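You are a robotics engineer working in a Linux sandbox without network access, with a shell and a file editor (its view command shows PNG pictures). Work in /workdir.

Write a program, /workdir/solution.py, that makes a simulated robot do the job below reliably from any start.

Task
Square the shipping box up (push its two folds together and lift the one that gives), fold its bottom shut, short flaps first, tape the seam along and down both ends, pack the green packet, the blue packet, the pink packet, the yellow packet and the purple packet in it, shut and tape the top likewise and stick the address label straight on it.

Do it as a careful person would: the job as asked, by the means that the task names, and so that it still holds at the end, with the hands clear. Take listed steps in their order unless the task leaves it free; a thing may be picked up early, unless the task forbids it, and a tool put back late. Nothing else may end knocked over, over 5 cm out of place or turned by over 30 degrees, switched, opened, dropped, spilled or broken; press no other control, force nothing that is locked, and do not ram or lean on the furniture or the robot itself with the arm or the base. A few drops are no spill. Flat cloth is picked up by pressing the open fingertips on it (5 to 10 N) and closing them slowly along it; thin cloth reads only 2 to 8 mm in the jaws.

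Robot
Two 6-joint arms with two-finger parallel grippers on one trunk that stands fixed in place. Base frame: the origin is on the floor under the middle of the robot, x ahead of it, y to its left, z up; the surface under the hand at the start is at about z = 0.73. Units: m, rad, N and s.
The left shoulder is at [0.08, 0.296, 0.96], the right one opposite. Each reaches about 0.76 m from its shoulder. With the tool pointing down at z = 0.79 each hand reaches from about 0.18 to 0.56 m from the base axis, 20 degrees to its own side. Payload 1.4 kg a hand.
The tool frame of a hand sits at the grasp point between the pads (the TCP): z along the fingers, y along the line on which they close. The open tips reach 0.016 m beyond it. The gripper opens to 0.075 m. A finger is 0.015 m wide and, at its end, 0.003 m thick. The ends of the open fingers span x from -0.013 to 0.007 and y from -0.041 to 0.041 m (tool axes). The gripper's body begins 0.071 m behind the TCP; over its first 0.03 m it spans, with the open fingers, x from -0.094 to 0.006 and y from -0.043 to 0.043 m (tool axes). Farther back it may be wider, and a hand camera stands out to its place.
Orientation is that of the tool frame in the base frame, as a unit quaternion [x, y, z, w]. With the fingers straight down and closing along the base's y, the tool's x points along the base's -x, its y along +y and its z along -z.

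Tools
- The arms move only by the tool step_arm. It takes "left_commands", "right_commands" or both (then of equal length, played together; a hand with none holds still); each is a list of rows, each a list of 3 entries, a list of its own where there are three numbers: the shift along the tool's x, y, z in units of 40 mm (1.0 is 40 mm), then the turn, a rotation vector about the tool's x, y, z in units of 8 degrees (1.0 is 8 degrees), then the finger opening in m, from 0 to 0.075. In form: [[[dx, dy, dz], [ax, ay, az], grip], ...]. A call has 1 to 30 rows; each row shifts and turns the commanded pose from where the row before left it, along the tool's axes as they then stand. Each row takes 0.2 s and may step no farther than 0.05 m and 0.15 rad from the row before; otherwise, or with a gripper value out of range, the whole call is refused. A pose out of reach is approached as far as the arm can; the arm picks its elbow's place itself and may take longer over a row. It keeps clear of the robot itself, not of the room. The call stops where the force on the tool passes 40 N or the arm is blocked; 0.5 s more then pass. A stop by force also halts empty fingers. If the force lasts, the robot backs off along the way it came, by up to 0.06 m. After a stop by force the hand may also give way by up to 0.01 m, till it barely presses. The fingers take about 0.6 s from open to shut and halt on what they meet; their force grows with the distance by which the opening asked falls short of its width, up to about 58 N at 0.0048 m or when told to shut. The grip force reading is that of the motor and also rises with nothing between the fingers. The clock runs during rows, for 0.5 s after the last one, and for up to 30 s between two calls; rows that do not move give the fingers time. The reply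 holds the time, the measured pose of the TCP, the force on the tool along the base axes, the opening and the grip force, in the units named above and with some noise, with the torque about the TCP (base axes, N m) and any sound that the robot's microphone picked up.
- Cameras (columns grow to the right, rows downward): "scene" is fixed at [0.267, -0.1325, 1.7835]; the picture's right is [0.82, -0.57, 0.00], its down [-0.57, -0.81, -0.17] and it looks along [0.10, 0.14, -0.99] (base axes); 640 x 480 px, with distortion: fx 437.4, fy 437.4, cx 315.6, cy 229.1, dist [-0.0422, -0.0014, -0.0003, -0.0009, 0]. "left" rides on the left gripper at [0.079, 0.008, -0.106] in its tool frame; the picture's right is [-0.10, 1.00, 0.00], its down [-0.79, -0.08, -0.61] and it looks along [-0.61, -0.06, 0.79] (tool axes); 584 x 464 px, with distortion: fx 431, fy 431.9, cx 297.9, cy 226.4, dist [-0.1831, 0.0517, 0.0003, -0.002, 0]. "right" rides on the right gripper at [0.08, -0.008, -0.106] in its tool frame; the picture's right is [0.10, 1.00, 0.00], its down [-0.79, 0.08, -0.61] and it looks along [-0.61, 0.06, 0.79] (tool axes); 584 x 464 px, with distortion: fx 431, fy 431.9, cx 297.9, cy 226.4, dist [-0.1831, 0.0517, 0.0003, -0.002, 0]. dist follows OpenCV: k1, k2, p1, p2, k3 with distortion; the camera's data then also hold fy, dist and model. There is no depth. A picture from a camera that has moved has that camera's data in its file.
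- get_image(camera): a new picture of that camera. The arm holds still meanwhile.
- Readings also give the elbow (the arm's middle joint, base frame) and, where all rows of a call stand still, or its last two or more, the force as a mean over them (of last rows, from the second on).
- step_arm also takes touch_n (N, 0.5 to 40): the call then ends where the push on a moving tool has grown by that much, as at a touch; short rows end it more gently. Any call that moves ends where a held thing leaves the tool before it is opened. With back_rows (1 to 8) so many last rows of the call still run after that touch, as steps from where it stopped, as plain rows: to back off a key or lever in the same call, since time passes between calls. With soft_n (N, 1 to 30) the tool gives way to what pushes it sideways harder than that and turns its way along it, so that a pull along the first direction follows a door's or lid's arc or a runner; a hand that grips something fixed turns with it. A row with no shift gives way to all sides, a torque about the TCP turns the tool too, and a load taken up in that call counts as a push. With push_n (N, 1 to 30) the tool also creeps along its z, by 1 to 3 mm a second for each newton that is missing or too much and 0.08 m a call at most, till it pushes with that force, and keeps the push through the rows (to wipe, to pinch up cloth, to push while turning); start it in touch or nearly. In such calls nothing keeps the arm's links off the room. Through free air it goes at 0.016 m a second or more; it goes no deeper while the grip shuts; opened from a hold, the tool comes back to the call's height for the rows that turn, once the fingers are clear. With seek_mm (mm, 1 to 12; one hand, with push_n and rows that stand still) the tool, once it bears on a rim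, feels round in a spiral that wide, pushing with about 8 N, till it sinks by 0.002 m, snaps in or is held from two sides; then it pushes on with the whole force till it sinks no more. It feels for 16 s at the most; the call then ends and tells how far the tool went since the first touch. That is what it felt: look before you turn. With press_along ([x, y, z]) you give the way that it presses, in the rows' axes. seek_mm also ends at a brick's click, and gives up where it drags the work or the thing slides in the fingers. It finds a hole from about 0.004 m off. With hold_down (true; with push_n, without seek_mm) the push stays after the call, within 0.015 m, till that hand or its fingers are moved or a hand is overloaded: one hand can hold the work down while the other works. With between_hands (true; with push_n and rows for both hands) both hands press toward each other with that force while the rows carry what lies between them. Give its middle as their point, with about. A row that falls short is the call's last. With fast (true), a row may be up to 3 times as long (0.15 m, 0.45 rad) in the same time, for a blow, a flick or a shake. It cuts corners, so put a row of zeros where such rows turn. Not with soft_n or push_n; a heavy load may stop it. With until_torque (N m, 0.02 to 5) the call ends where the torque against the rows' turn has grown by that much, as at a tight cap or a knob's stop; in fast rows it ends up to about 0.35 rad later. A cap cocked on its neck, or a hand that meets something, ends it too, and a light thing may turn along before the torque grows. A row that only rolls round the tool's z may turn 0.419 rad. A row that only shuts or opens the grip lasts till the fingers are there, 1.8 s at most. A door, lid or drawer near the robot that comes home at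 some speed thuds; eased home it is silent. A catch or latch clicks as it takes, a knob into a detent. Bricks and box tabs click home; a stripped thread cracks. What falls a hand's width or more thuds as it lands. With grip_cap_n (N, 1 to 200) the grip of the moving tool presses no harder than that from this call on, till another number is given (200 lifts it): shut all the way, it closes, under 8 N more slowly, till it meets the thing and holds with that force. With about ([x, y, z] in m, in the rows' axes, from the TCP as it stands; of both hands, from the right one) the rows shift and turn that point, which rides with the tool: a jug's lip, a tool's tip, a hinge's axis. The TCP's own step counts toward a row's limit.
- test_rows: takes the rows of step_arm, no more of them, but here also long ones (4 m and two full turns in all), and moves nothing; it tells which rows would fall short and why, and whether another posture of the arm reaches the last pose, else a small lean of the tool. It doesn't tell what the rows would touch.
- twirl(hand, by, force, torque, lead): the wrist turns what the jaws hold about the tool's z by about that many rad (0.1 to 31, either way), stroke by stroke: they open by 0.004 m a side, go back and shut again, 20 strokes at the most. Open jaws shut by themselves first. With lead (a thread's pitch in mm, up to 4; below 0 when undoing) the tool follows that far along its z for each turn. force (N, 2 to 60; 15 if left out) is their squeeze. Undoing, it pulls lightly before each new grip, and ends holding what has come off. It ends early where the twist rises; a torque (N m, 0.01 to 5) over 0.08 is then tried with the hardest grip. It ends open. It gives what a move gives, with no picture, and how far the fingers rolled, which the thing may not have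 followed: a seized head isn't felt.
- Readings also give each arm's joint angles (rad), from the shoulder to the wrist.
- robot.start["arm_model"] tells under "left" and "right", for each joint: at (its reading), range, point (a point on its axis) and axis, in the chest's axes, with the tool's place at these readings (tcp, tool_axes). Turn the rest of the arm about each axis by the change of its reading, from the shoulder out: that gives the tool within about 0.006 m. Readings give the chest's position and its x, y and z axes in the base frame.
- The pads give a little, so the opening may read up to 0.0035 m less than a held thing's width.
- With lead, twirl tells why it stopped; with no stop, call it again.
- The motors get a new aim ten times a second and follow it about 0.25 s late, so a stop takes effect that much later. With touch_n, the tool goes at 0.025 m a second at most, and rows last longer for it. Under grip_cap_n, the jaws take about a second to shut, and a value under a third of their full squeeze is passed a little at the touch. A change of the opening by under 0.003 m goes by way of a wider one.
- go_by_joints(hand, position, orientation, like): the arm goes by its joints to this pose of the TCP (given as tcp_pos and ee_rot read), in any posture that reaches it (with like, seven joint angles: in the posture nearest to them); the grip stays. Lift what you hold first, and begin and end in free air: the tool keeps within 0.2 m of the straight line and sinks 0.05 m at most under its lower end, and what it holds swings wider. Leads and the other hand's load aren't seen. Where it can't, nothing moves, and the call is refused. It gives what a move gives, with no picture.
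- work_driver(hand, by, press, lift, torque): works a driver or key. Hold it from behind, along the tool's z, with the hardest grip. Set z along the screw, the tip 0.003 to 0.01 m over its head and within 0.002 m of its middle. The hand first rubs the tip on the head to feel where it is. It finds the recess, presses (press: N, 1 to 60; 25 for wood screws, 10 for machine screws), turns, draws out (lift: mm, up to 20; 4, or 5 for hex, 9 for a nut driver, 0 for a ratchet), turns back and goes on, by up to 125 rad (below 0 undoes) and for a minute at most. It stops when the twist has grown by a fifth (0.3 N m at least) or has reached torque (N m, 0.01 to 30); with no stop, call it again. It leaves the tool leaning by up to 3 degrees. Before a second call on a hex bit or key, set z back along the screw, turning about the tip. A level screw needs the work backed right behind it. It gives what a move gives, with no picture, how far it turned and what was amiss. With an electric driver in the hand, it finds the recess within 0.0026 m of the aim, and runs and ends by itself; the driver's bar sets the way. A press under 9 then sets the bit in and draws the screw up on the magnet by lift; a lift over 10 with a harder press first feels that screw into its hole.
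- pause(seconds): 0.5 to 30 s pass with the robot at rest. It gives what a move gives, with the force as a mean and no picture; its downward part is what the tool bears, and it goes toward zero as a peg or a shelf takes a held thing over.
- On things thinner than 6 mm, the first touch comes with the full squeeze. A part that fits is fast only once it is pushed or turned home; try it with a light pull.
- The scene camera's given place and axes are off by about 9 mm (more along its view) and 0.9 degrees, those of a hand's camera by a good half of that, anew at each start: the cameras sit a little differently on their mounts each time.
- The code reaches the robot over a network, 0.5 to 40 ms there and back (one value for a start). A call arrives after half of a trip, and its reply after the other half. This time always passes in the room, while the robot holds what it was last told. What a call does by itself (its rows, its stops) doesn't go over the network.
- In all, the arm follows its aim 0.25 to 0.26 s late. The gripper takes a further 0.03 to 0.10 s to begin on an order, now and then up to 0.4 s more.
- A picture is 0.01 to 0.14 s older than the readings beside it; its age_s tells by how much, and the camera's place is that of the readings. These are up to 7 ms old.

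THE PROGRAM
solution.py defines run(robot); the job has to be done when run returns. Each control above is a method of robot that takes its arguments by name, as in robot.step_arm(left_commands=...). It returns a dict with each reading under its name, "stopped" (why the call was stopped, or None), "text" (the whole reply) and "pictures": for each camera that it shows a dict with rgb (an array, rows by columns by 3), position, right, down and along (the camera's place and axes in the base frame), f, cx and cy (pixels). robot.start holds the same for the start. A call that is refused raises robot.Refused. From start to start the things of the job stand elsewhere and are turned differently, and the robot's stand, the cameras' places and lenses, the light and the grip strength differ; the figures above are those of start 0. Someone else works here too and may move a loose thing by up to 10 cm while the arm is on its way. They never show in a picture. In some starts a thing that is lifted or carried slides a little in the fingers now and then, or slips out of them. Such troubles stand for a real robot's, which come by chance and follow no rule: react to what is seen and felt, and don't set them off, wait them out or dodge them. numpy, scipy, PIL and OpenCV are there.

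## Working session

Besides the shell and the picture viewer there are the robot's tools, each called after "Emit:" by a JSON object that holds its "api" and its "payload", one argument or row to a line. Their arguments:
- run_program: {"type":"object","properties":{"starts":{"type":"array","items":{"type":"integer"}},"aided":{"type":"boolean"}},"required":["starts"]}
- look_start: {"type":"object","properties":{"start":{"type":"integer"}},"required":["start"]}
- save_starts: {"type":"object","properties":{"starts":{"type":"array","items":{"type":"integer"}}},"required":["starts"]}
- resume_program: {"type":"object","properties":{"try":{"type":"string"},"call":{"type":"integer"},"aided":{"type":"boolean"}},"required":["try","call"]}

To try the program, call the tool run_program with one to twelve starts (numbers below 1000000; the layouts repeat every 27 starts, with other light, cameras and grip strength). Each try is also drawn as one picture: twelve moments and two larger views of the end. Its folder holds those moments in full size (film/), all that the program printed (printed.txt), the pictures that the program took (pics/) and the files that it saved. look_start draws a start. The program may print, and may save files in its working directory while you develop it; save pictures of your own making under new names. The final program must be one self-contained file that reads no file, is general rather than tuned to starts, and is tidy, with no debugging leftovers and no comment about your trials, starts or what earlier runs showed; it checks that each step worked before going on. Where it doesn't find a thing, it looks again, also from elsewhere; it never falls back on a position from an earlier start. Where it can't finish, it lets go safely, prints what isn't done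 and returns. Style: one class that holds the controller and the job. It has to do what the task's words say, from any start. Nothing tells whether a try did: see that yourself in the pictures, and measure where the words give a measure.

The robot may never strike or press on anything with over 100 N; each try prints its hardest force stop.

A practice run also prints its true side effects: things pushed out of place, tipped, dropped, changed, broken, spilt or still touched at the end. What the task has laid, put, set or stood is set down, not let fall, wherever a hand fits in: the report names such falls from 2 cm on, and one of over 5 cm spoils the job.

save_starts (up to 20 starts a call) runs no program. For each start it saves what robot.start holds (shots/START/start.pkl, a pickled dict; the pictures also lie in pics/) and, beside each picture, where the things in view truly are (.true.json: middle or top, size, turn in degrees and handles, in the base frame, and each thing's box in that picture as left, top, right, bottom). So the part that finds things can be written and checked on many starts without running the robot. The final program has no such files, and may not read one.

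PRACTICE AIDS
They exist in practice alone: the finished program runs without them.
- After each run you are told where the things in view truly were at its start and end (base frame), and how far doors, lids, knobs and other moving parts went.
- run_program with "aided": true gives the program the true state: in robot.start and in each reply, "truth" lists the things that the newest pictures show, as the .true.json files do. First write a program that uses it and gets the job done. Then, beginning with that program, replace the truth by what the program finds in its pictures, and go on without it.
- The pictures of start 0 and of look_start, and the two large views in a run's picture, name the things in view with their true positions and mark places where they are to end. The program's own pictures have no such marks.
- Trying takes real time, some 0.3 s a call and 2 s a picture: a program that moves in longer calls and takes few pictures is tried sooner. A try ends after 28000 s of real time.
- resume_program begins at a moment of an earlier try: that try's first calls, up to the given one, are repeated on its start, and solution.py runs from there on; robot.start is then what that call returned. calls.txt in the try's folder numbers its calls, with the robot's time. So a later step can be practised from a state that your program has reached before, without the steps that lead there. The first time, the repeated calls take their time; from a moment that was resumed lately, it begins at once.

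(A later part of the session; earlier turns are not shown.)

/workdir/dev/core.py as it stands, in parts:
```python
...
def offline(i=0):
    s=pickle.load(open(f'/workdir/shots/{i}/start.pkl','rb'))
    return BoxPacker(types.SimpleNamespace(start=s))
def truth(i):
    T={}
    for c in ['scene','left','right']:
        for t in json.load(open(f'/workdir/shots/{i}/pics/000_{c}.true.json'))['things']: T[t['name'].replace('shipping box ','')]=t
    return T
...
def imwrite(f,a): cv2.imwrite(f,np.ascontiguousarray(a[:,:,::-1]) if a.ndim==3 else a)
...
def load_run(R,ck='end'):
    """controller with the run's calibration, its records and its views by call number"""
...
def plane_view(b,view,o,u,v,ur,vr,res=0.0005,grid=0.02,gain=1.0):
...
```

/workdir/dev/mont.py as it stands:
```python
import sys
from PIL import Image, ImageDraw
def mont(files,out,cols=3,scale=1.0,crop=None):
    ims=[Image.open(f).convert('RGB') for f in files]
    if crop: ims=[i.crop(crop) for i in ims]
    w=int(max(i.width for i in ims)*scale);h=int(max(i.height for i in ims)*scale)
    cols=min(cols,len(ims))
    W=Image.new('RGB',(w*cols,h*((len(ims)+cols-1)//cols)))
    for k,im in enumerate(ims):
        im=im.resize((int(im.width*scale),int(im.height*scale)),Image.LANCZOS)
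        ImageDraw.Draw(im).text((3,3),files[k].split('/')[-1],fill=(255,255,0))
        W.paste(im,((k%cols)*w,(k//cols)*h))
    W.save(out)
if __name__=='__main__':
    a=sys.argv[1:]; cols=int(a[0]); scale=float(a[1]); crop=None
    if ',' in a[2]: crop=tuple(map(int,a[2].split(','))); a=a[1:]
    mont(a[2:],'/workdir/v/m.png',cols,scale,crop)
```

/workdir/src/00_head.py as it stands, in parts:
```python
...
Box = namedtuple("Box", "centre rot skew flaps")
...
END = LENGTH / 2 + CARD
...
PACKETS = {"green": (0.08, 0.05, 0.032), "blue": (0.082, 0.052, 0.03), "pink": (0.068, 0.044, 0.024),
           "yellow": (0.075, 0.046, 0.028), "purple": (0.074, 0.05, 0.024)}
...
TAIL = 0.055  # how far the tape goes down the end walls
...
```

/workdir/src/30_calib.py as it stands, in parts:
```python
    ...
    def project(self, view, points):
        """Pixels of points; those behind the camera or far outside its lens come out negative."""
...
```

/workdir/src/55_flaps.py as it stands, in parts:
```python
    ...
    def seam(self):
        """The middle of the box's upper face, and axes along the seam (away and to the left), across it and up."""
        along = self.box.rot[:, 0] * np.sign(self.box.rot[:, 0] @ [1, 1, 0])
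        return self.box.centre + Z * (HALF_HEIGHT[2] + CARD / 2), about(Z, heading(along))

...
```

```bash
cd /workdir; cat runs/051_start9/log.txt | sed 's/size \[0.076, 0.114, 0.0\]//; s/tips \[.*\]$//' | cut -c1-150; ls runs/051_start9/v*; python3 dev/mont.py 3 0.9 $(ls runs/051_start9/v*left.png runs/051_start9/v*right.png | tail -9)
```

```text
#291 BOX [0.43  0.087 0.782] a [-0.88 -0.48 -0.  ] h [-0. -0.  1.] skew 90.0 [[90, 90, 90, 90], [91, 92, 90, 90]] err 0.6
#292 688.0 |r [0.4   0.117 0.966] e[-1.2 -1.   0.8] 0.1d F[ 0.2  0.1 -0.2] g0.4/60  
#294 692.2 |r [0.366 0.096 0.86 ] e[ 1.  -1.5  2.5] 0.1d F[-0.8 -0.3  0.6] g0.4/60  
#295     label [0.409, 0.123, 0.848] [-2. 42. 13.]  yaw -61.0 tilt 2 [0.834, 0.862]  
#296 695.1 |l [0.439 0.14  0.872] e[ 1.1 -0.9 -1.6] 0.9d F[-0.8  0.3  0.5] g39.7/0  
#298 695.9 |l [0.436 0.14  0.865] e[-1.6 -1.1 -4.1] 0.2d F[-0.6  0.5  0.7] g39.7/0  
#299 698.2 |l [0.436 0.14  0.854] e[-1.9 -0.7  4. ] 0.2d F[ 0.  -0.4 -7.4] g39.6/0  
#299     label [0.409, 0.122, 0.847] [-2. 41. 12.]  yaw -61.0 tilt 0 [0.834, 0.86]  
#300 699.6 |r [0.37  0.099 0.864] e[ 0.7 -1.1  0.3] 0.2d F[-0.3 -0.1  0.3] g16.0/0  
#300     label [0.408, 0.122, 0.847] [-3. 41. 12.]  yaw -61.0 tilt 0 [0.834, 0.859]  
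#301 702.1 |r [0.326 0.075 0.915] e[ 0.8 -1.6  0.8] 0.3d F[-1.2 -0.3  1.3] g16.0/0  
#302     label [0.405, 0.12, 0.836] [-7. 41.  1.]  yaw -61.0 tilt 0 [0.834, 0.838]  
#303 709.0 |r [ 0.269 -0.4    1.077] e[1.5 0.8 2.8] 0.7d F[-0.2  0.2 -0. ] g16.0/0  
#304 710.9 |l [0.437 0.139 0.87 ] e[-1.3 -1.6 -3.7] 0.6d F[-0.2  0.8  1.1] g39.7/0  
#304     label [0.405, 0.12, 0.835] [-7. 41.  0.]  yaw -61.0 tilt 0 [0.834, 0.835]  
#306 711.9 |l [0.41  0.126 0.865] e[-1.7 -1.1 -4.4] 0.6d F[-0.4  0.8  1. ] g39.7/0  
#307 714.3 |l [0.411 0.125 0.854] e[-0.6 -1.4  4.3] 0.3d F[ 0.1 -0.4 -7.5] g39.6/0  
#307     label [0.405, 0.12, 0.835] [-7. 41.  0.]  yaw -61.0 tilt 0 [0.834, 0.835]  
#308 716.2 |l [0.412 0.125 0.872] e[ 0.1 -1.6 -1.9] 0.7d F[-0.4  0.7  0.5] g39.7/0  
#308     label [0.405, 0.12, 0.835] [-7. 41.  0.]  yaw -61.0 tilt 0 [0.834, 0.835]  
#309 717.1 |l [0.387 0.113 0.865] e[-2.1 -1.8 -4.3] 0.7d F[0.1 0.9 1.1] g39.7/0  
#310 719.5 |l [0.389 0.112 0.855] e[-0.7 -2.4  4.7] 0.4d F[ 0.2 -0.3 -7.5] g39.6/0  
#310     label [0.405, 0.12, 0.835] [-7. 41.  0.]  yaw -61.0 tilt 0 [0.834, 0.835]  
#311 721.4 |l [0.389 0.112 0.87 ] e[-0.2 -2.9 -3.7] 0.7d F[-0.2  1.3  1.4] g39.7/0  
#311     label [0.405, 0.12, 0.835] [-7. 41.  0.]  yaw -61.0 tilt 0 [0.834, 0.835]  
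#312 722.3 |l [0.372 0.103 0.864] e[-0.2 -2.3 -5. ] 0.8d F[-0.1  1.   1. ] g39.7/0  
#313 724.7 |l [0.372 0.103 0.855] e[ 0.6 -1.9  4.7] 0.5d F[ 0.1 -0.5 -8. ] g39.6/0  
#313     label [0.405, 0.12, 0.835] [-7. 41.  0.]  yaw -61.0 tilt 0 [0.834, 0.835]  
#314 726.6 |l [0.371 0.102 0.873] e[-0.7 -3.4 -1.2] 0.7d F[0.  1.3 1.2] g39.7/0  
#314     label [0.405, 0.12, 0.835] [-7. 41.  0.]  yaw -61.0 tilt 0 [0.834, 0.835]  
#315 728.1 |l [0.452 0.146 0.869] e[ 0.4 -2.6 -0.4] 0.5d F[-0.1  0.8  0.3] g39.7/0  
#316 730.5 |l [0.452 0.147 0.854] e[ 1.  -1.4  4.1] 0.8d F[ 0.  -0.1 -8.1] g39.7/0  
#316     label [0.405, 0.12, 0.835] [-7. 41.  0.]  yaw -61.0 tilt 0 [0.834, 0.835]  
#317 732.4 |l [0.452 0.148 0.869] e[ 1.  -0.3 -5.5] 0.4d F[-0.1  0.8  1.4] g39.8/0  
#317     label [0.405, 0.12, 0.835] [-7. 41.  0.]  yaw -61.0 tilt 0 [0.834, 0.835]  
#318 MARK patted
#319 733.6 |l [0.412 0.124 0.865] e[ 0.5 -2.9 -4.3] 0.5d F[0.3 0.9 1.5] g39.8/0  
#320 735.3 |l [0.412 0.124 0.856] e[ 1.  -2.6  5.9] 0.7d F[ 0.  -0.4 -4. ] g39.7/0  
#320     label [0.405, 0.12, 0.835] [-7. 41.  0.]  yaw -61.0 tilt 0 [0.834, 0.835]  
#321 737.1 |l [0.419 0.131 0.855] e[-14.8  -7.6   5.2] 4.0d F[ 2.2  1.8 -3.4] g39.7/0  
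#321 DRAG 2
#321     label [0.405, 0.12, 0.835] [-7. 41.  0.]  yaw -61.0 tilt 0 [0.834, 0.835]  
#321 
#322 738.6 |l [0.433 0.136 0.873] e[-0.1 -2.4 -1. ] 0.7d F[-0.1  1.1  0.9] g39.8/0  
#322     label [0.405, 0.12, 0.835] [-7. 41.  0.]  yaw -61.0 tilt 0 [0.834, 0.835]  
#324 739.6 |l [0.41  0.124 0.865] e[-1.7 -2.2 -4. ] 0.7d F[0.1 0.8 0.9] g39.8/0  
#325 741.9 |l [0.411 0.124 0.854] e[-0.7 -2.6  4.2] 0.4d F[ 0.2 -0.1 -7.3] g39.7/0  
#325     label [0.405, 0.12, 0.835] [-7. 41.  0.]  yaw -61.0 tilt 0 [0.834, 0.835]  
#326 743.7 |l [0.407 0.121 0.856] e[22.1  9.   5.7] 5.1d F[-2.5 -3.8 -9.7] g39.7/0  
#326 DRAG 6
#326     label [0.405, 0.12, 0.835] [-7. 41.  0.]  yaw -61.0 tilt 0 [0.834, 0.835]  
#326 
#327 745.6 |l [0.385 0.11  0.871] e[-0.4 -2.  -2.7] 0.4d F[0.4 0.9 2.7] g39.8/0  
#327     label [0.405, 0.12, 0.835] [-7. 41.  0.]  yaw -61.0 tilt 0 [0.834, 0.835]  
#329 746.6 |l [0.412 0.127 0.868] e[ 0.4  0.3 -1.1] 0.2d F[-0.3  0.3  0.7] g39.8/0  
#330 749.7 |l [0.411 0.128 0.854] e[-0.6  1.5  3.5] 0.2d F[  0.2  -0.7 -13.9] g39.8/0  
#330     label [0.405, 0.12, 0.835] [-7. 41.  0.]  yaw -61.0 tilt 0 [0.834, 0.835]  
#331 754.3  
#332 757.0 |l [0.412 0.127 0.872] e[ 0.9  0.7 -2.5] 0.6d F[-0.3  0.3 -0.1] g39.8/0  
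#332     label [0.405, 0.12, 0.835] [-7. 41.  0.]  yaw -61.0 tilt 0 [0.834, 0.835]  
#333 757.7 |l [0.414 0.127 0.867] e[ 2.6  0.7 -1.9] 0.8d F[-0.7 -0.2 -1.5] g39.8/0  
#334 759.7 |l [0.411 0.128 0.855] e[0.1 1.  5.2] 0.6d F[ 0.1 -1.1 -7.4] g39.7/0  
#334     label [0.405, 0.12, 0.835] [-7. 41.  0.]  yaw -61.0 tilt 0 [0.834, 0.835]  
#335 761.6 |l [0.416 0.132 0.855] e[-21.5  -8.8   4.5] 5.2d F[ 3.1  2.4 -4.4] g39.7/0  
#335 DRAG 4
#335     label [0.405, 0.12, 0.835] [-7. 41.  0.]  yaw -61.0 tilt 0 [0.834, 0.835]  
#335 
#336 763.4 |l [0.437 0.139 0.873] e[-1.1 -2.5 -1.5] 0.7d F[0.1 1.2 1.1] g39.8/0  
#336     label [0.406, 0.121, 0.835] [-5. 41.  0.]  yaw -61.0 tilt 0 [0.834, 0.835]  
#338 766.0 |l [0.267 0.394 1.068] e[-2.4 -3.3 -3.4] 0.3d F[-0.5 -0.1  0.9] g39.8/0  
#339 769.2 |r [ 0.283 -0.065  0.875] e[ 3.6 -7.1  4. ] 1.4d F[ 0.5  0.6 -1.1] g75.1/0  
#341 772.5 |r [ 0.268 -0.401  1.079] e[ 0.4 -0.3  4.5] 0.4d F[ 0.7 -0.4 -1. ] g75.1/0  
#341 no vantage right [-0.8, 1, -0.9]
#342 776.7 |l [0.55  0.249 0.875] e[-0.  -0.5 -1.6] 0.3d F[-0.3  0.1  0.2] g74.8/0  
#344 781.0 |l [0.268 0.396 1.069] e[-1.5 -1.  -2.9] 0.3d F[-0.5  0.   1. ] g74.8/0  
#344 MARK end
runs/051_start9/v0291_scene.png
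runs/051_start9/v0293_scene.png
runs/051_start9/v0295_right.png
runs/051_start9/v0297_left.png
runs/051_start9/v0302_right.png
runs/051_start9/v0305_left.png
runs/051_start9/v0318_left.png
runs/051_start9/v0323_left.png
runs/051_start9/v0328_left.png
runs/051_start9/v0337_left.png
runs/051_start9/v0340_right.png
runs/051_start9/v0343_left.png
```

View /workdir/v/m.png

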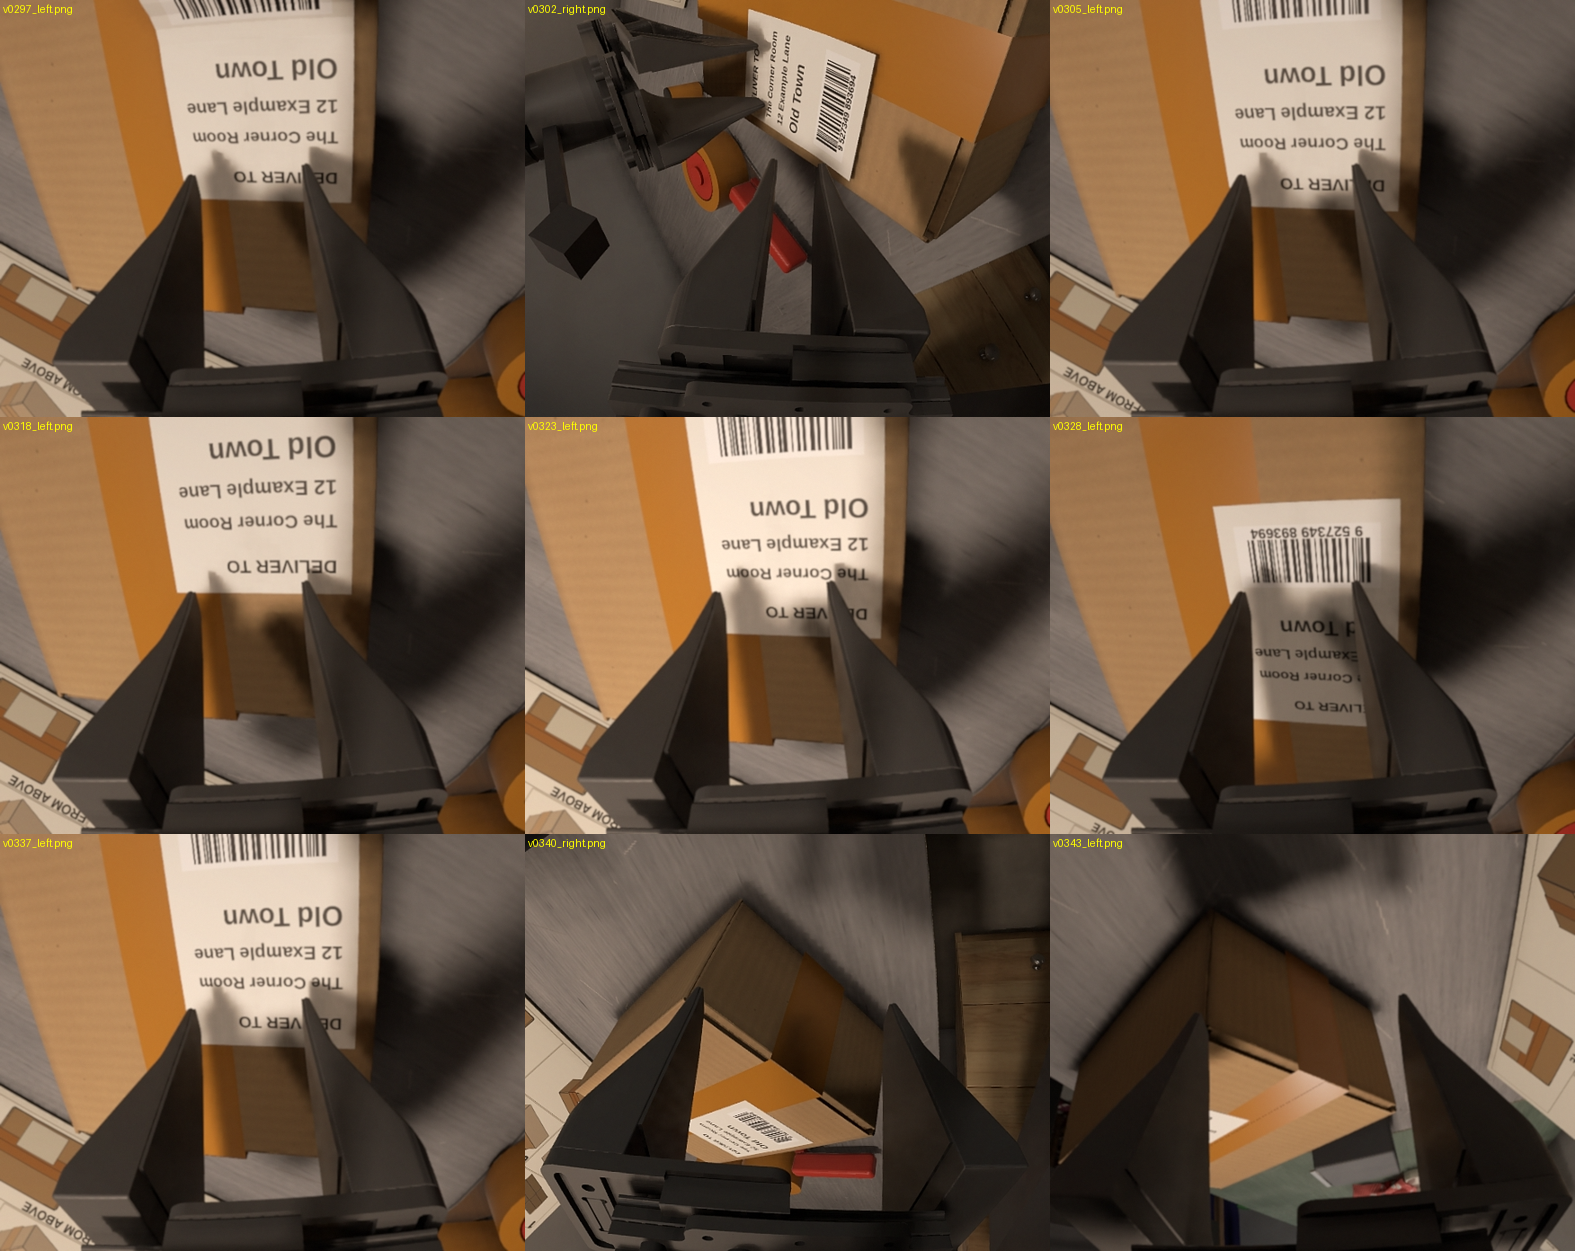

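```bash
cd /workdir
grep -B1 -A1 -h "heard\|roller" runs/040_start9/log.txt runs/041_start9/log.txt | grep -v BOX | cut -c1-190 | head -70; echo; sed -n 12,50p runs/042_start9/log.txt | cut -c1-170; python3 - <<'E'
import sys; sys.path.insert(0,'dev')
from core import *
b,rec,V=load_run('runs/051_start9'); b.box=Box(*b.box[1:]); m,F=b.seam()
ims=[plane_view(b,V[340],m-F[:,0]*END,-F[:,1],Z,(-0.1,0.1),(-0.115,0.02),0.0003,grid=0,gain=1.8),plane_view(b,V[343],m+F[:,0]*END,F[:,1],Z,(-0.1,0.1),(-0.115,0.02),0.0003,grid=0,gain=1.8)]
imwrite('v/a.png',np.hstack(ims))
E
```

```text
#78 roller [-126.4   -1.   -53.5] force [3.2 0.7 0.7]
#80 179.9 |l [ 0.245 -0.011  1.115] e[4.3 2.3 2.7] 1.7d F[ 4.8  0.7 -0.6] g21.8/60  heard: rip
#80 roller [-126.5   -2.3   -0.7] force [3.  1.7 1.2]
#82 183.3 |l [0.261 0.014 1.057] e[-13.9  12.2 -70.9] 16.2d F[ 1.5 -1.2 -2.2] g21.8/60  heard: rip, snap
#82 roller [-131.1   66.7  -52.9] force [ 0.5 -0.  -1.8]
#85 186.6 |r [0.408 0.034 0.976] e[ 0.2 -1.3 -0.5] 0.5d F[0.3 0.3 0.2] g74.8/0  
#85 roller [-130.2   66.8  -52.9] force [ 0.4 -0.2 -2.1]
#86 193.2 |r [ 0.325 -0.092  1.007] e[ 2.2 -2.7  1.8] 0.2d F[-2.2 -0.6  2.6] g74.8/0  
#87 roller [-130.9   67.7  -54.8] force [ 0.3  0.1 -1.4]
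#88 196.2 |l [0.367 0.06  1.057] e[-15.9   8.7 -71.4] 17.0d F[ 0.4 -0.1 -0.2] g21.8/60  
#88 roller [-33.8  55.6 -55.8] force [0.1 0.3 0.4]
#91 202.4 |l [0.613 0.153 1.084] e[  3.3  -0.4 -10. ] 2.1d F[ 0.8  0.3 -1.3] g21.8/60  
#91 roller [32.  13.8 -2.1] force [ 0.  -0.  -1.1]
#93 MARK far
--
#80    roller [-129.2    1.1  -55.5] force [2.5 0.2 0.1] slip [-2.9  4.3 -1. ]
#81 179.7 |l [ 0.253 -0.005  1.134] e[13.6  4.5 20.9] 6.8d F[ 1.   0.1 -1. ] g22.0/60  
#81    roller [-104.8  -14.2   21.2] force [0.  2.1 1. ] slip [-3.7  3.2 -0.8]
#82 182.2 |l [0.289 0.011 1.126] e[11.2  3.9 -2.6] 4.0d F[-1.8  3.  -1.7] g22.0/60  heard: rip
#82    roller [-70.9   0.6  11.6] force [-0.2  1.1 -1.4] slip [-3.2  2.  -0.7]
#84 183.8 |l [0.316 0.024 1.126] e[ 6.7  3.  -2. ] 2.1d F[ 0.5 -0.6 -4.3] g22.0/59  heard: rip
#84    roller [-46.5  -0.1  11.2] force [ 0.   1.1 -2.8] slip [-4.2  2.1 -1. ]
#84 hold 0.99 [ 0.025 64.166 30.   ]
--
#85    roller [-45.7   0.1  11.4] force [ 0.   1.  -2.8] slip [-3.9  1.8 -1.1]
#87 191.7 |l [0.403 0.062 1.131] e[ 6.8  3.  -0.3] 3.0d F[-0.1  0.5 -3.8] g22.0/60  
#87    roller [16.9 -2.  11.8] force [ 0.   1.  -2.9] slip [-2.1  2.3 -1.1]
#89 196.9 |l [0.592 0.146 1.093] e[5.1 3.6 5.7] 4.0d F[ 1.9 -0.1 -3.6] g22.0/60  heard: snap, rip
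#89    roller [101.5  -3.1   9.8] force [-0.3 -0.2 -4.7] slip [-2.4  2.6 -2.7]
#91 MARK far
#91 T 0.03006853254395736
#92 199.6 |l [0.634 0.162 1.085] e[-0.3 -1.6 -0.8] 1.5d F[-1.3  0.3 -2.1] g22.0/60  heard: rip
#92    roller [140.5  -1.2   6.5] force [-1.1  0.3 -1. ] slip [-0.9  1.1 -2.5]
#93 201.3 |l [0.626 0.159 1.081] e[-6.4 -3.9 17.3] 1.6d F[-3.5 -0.5 -4.7] g22.0/60  
#93    roller [127.   -0.6   6.1] force [-3.5  0.1 -3.2] slip [-3.  -1.2  0.4]
#95 203.5 |l [0.629 0.165 1.074] e[-3.6  2.6 53.2] 2.8d F[ -3.3  -2.  -12.3] g22.0/60  
#95    roller [127.6  -2.3   2.5] force [ -6.4  -0.1 -13.3] slip [-5.3  1.8  1.7]
#97 MARK down
#98 205.3 |l [0.608 0.151 1.037] e[ 1.2  1.5 -3.4] 0.4d F[-3.8 -0.8 -3.5] g22.0/60  heard: snap
#98    roller [137.5  -0.4 -58.7] force [-2.8  0.3 -2.4] slip [-2.8 -1.7  0.1]
#99 207.3 |l [0.644 0.167 1.045] e[0.5 0.7 5.1] 1.7d F[-0.8  0.2 -2. ] g22.0/60  
#99    roller [181.   -1.3 -52.6] force [-0.7  0.5 -1.6] slip [-1.6  1.2 -2.7]
#101 Traceback (most recent call last):

#84 hold 0.99 [ 0.025 64.166 30.   ]
#85 188.0 |r [0.44  0.006 0.928] e[ 1.6 -1.2  0.1] 0.8d F[ -0.    0.7 -13.2] g0.2/46  
#85    roller [-66.7  -1.5  10.2] force [ 0.6  0.9 -5.8] tilt -1 slip [-4.5  2.1 -1.4]
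#86 190.5 |l [0.394 0.058 1.129] e[-2.1 -0.8 -2.1] 1.2d F[ 0.7 -0.1 -6.2] g21.8/60  heard: rip, rip
#86    roller [-6.   0.3  9.9] force [ 0.4  0.4 -6.2] tilt -11 slip [-4.1  2.2 -1.4]
#87 195.9 |l [0.595 0.147 1.077] e[-1.1 -0.2 -1.6] 1.0d F[ 2.6 -0.2 -3.3] g21.8/60  heard: rip, rip, rip, rip
#87    roller [86.3  0.6  8.2] force [ 0.1 -0.1 -4.9] tilt -51 slip [-2.   2.7 -2.2]
#87 MARK far
#88 197.9 |l [0.652 0.171 1.061] e[  8.    3.  -17.4] 4.8d F[ 0.  -0.2 -1.9] g21.8/60  heard: rip
#88    roller [158.5  -1.9 -16.2] force [-0.8 -0.8 -0.7] tilt -47 slip [-0.   1.2 -2.2]
#89 200.0 |l [0.641 0.165 1.044] e[-1.6 -2.1 -2.2] 0.8d F[-6.4 -1.1 -1.8] g21.8/60  heard: rip
#89    roller [133.8   0.2 -22.8] force [-4.2 -0.2  1. ] tilt -52 slip [-3.2 -2.3  0.7]
#90 201.6 |l [0.641 0.165 1.012] e[-1.2 -2.2  0.3] 0.7d F[-6.8 -1.  -3.4] g21.8/60  heard: rip
#90    roller [133.6  -0.8 -54.8] force [-4.9  0.3 -0.7] tilt -52 slip [-3.9 -1.1  1.1]
#91 MARK down
#92 203.4 |l [0.617 0.156 1.03 ] e[-0.2 -0.9 -2.6] 0.3d F[-3.2 -0.5 -2.1] g21.8/60  
#92    roller [134.8  -0.6 -57.5] force [-2.2  0.1 -0.7] tilt -42 slip [-3.6 -1.5  0.3]
#93 204.9 |l [0.589 0.145 1.052] e[0.9 1.5 3. ] 1.0d F[-3.2 -1.1 -2.3] g21.8/60  heard: snap
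#93    roller [139.7  -0.2 -53.2] force [-2.4 -0.7 -1. ] tilt -31 slip [-2.6 -1.8 -0.6]
#94 206.0 |l [0.615 0.156 1.053] e[-0.7  1.1  4.5] 1.8d F[-0.6  0.  -1.2] g21.8/60  
#94    roller [170.6  -0.1 -52.8] force [-0.6  0.2 -0.6] tilt -30 slip [-2.2  1.1 -3.3]
#95 207.6 |l [0.611 0.153 1.127] e[-0.3 -0.7  3.1] 1.6d F[-1.3  0.4 -2.7] g21.8/60  
#95    roller [164.7  -2.5  21.1] force [-0.9  1.  -2.1] tilt -31 slip [-2.6 -0.8  0.3]
#96 210.7 |l [0.443 0.08  1.186] e[1.1 1.1 5.3] 1.4d F[-0.1 -0.6 -1. ] g21.8/60  
#96    roller [55.6 -1.8 67.2] force [-0.2 -0.5 -1.3] tilt -9 slip [-2.1  0.4 -0.2]
#97 212.9 |r [0.439 0.006 0.956] e[ 0.3 -0.8  0.4] 0.9d F[ 0.8  1.  -1. ] g0.2/46  
#98 220.2 |l [0.418 0.643 0.899] e[-1.8  0.7 -0.2] 0.3d F[-0.1 -0.3 -0.3] g21.8/60  
#99 BOX [0.391 0.067 0.866] a [0.92 0.4  0.  ] h [ 0.  0. -1.] skew 90.0 [[91, 91, 90, 90], [0, 0, 0, 0]] err 0.5
#100 224.1 |r [ 0.258 -0.07   1.007] e[ 1.4 -1.4 -0.4] 0.4d F[-4.  -1.2  2.1] g74.9/0  
#101 MARK end
```

View /workdir/v/a.png

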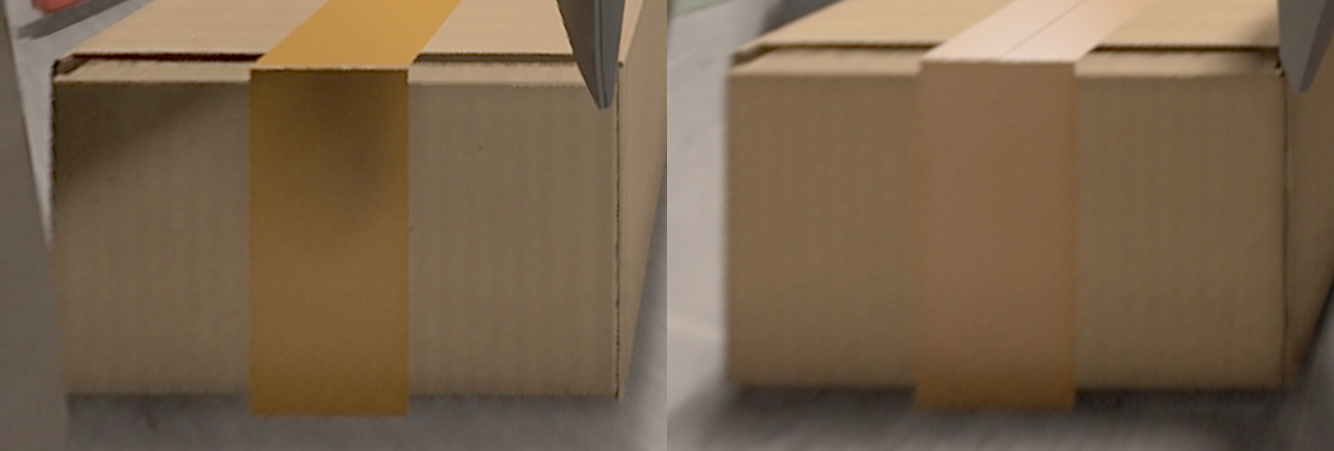

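```bash
cd /workdir
cat > /tmp/a.py <<'E'
import sys; sys.path.insert(0,'dev')
from core import *
rows=[]
for i in range(27):
    b=offline(i); T=truth(i); p=b.state['pictures']['scene']; v=dict(name='scene',rgb=p['rgb'],place=b.mount['scene'][0],rot=b.mount['scene'][1])
    print(i,v['place'].round(2),v['rot'][:,2].round(2),v['rot'][:,0].round(2),round(p['f']),p['rgb'].shape, np.median(p['rgb'].reshape(-1,3),0))
    r=[]
    for n in PACKETS:
        t=T.get(n+' packet')
        if t is None: r.append(np.zeros((112,112,3),'u1')); continue
        u=b.project(v,np.array(t['centre'])); r.append(cv2.resize(cv2.getRectSubPix(p['rgb'],(56,56),tuple(map(float,u))),None,fx=2,fy=2,interpolation=cv2.INTER_CUBIC))
    r=np.hstack(r); cv2.putText(r,str(i),(2,12),0,0.45,(255,255,0)); rows.append(r)
imwrite('v/a.png',np.hstack([np.vstack(rows[k*9:k*9+9]) for k in range(3)]))
E
python3 /tmp/a.py
```

```text
0 [ 0.27 -0.13  1.78] [ 0.1   0.14 -0.99] [ 0.82 -0.57  0.  ] 437 (480, 640, 3) [94. 90. 83.]
1 [ 0.06 -0.11  1.78] [ 0.26  0.03 -0.96] [ 0.1  -0.99 -0.  ] 478 (480, 640, 3) [84. 79. 71.]
2 [ 0.26 -0.07  1.8 ] [ 0.22  0.03 -0.97] [ 0.14 -0.99 -0.  ] 506 (480, 640, 3) [91. 87. 80.]
3 [ 0.06 -0.1   1.74] [ 0.33  0.2  -0.92] [ 0.52 -0.85 -0.  ] 492 (480, 640, 3) [111. 104.  97.]
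4 [-0.   -0.24  2.03] [ 0.31  0.23 -0.92] [ 0.59 -0.81  0.  ] 638 (480, 640, 3) [82. 79. 78.]
5 [-0.02 -0.12  1.98] [ 0.33  0.25 -0.91] [ 0.6 -0.8 -0. ] 638 (480, 640, 3) [74. 68. 63.]
6 [ 0.22 -0.11  1.81] [ 0.24  0.1  -0.97] [ 0.38 -0.92 -0.  ] 495 (480, 640, 3) [89. 86. 77.]
7 [ 0.08 -0.11  1.75] [ 0.18  0.15 -0.97] [ 0.62 -0.78  0.  ] 456 (480, 640, 3) [67. 70. 67.]
8 [ 0.29 -0.12  1.72] [ 0.12  0.22 -0.97] [ 0.87 -0.48  0.  ] 536 (480, 640, 3) [92. 89. 79.]
9 [0.32 0.11 1.72] [ 0.07 -0.08 -0.99] [-0.78 -0.62  0.  ] 502 (480, 640, 3) [87. 84. 72.]
10 [ 0.31 -0.03  1.79] [ 0.21  0.07 -0.98] [ 0.33 -0.94  0.  ] 489 (480, 640, 3) [79. 79. 74.]
11 [ 0.18 -0.08  1.83] [ 0.18 -0.01 -0.98] [-0.08 -1.    0.  ] 514 (480, 640, 3) [89. 84. 69.]
12 [ 0.32 -0.14  1.8 ] [ 0.1   0.19 -0.98] [ 0.88 -0.48 -0.  ] 500 (480, 640, 3) [76. 78. 73.]
13 [ 0.26 -0.16  1.8 ] [ 0.09  0.2  -0.98] [ 0.91 -0.41 -0.  ] 425 (480, 640, 3) [79. 76. 68.]
14 [ 0.15 -0.13  1.8 ] [ 0.28  0.11 -0.95] [ 0.36 -0.93 -0.  ] 495 (480, 640, 3) [74. 74. 70.]
15 [ 0.17 -0.29  1.74] [ 0.23  0.38 -0.9 ] [ 0.86 -0.52  0.  ] 603 (480, 640, 3) [84. 80. 69.]
16 [ 0.18 -0.21  1.8 ] [ 0.19  0.28 -0.94] [ 0.83 -0.56  0.  ] 500 (480, 640, 3) [87. 83. 80.]
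17 [ 0.26 -0.29  1.76] [ 0.17  0.32 -0.93] [ 0.88 -0.47  0.  ] 556 (480, 640, 3) [89. 86. 80.]
18 [ 0.05 -0.16  1.76] [ 0.32  0.23 -0.92] [ 0.59 -0.81  0.  ] 480 (480, 640, 3) [70. 68. 62.]
19 [ 0.1  -0.09  2.14] [ 0.25  0.18 -0.95] [ 0.59 -0.81 -0.  ] 638 (480, 640, 3) [79. 81. 76.]
20 [ 0.31 -0.23  1.78] [ 0.07  0.26 -0.96] [ 0.97 -0.26  0.  ] 388 (480, 640, 3) [77. 74. 64.]
21 [ 0.16 -0.09  1.78] [ 0.21  0.11 -0.97] [ 0.47 -0.88 -0.  ] 442 (480, 640, 3) [91. 88. 76.]
22 [ 0.2  -0.2   1.77] [ 0.25  0.21 -0.94] [ 0.63 -0.78  0.  ] 454 (480, 640, 3) [82. 82. 84.]
23 [ 0.03 -0.11  1.74] [ 0.33  0.1  -0.94] [ 0.28 -0.96  0.  ] 467 (480, 640, 3) [91. 87. 79.]
24 [ 0.22 -0.19  1.79] [ 0.13  0.25 -0.96] [ 0.88 -0.48 -0.  ] 418 (480, 640, 3) [73. 70. 61.]
25 [ 0.29 -0.29  1.73] [ 0.09  0.33 -0.94] [ 0.96 -0.27 -0.  ] 576 (480, 640, 3) [93. 79. 68.]
26 [ 0.12 -0.24  1.74] [ 0.25  0.3  -0.92] [ 0.76 -0.64 -0.  ] 515 (480, 640, 3) [83. 84. 82.]
```

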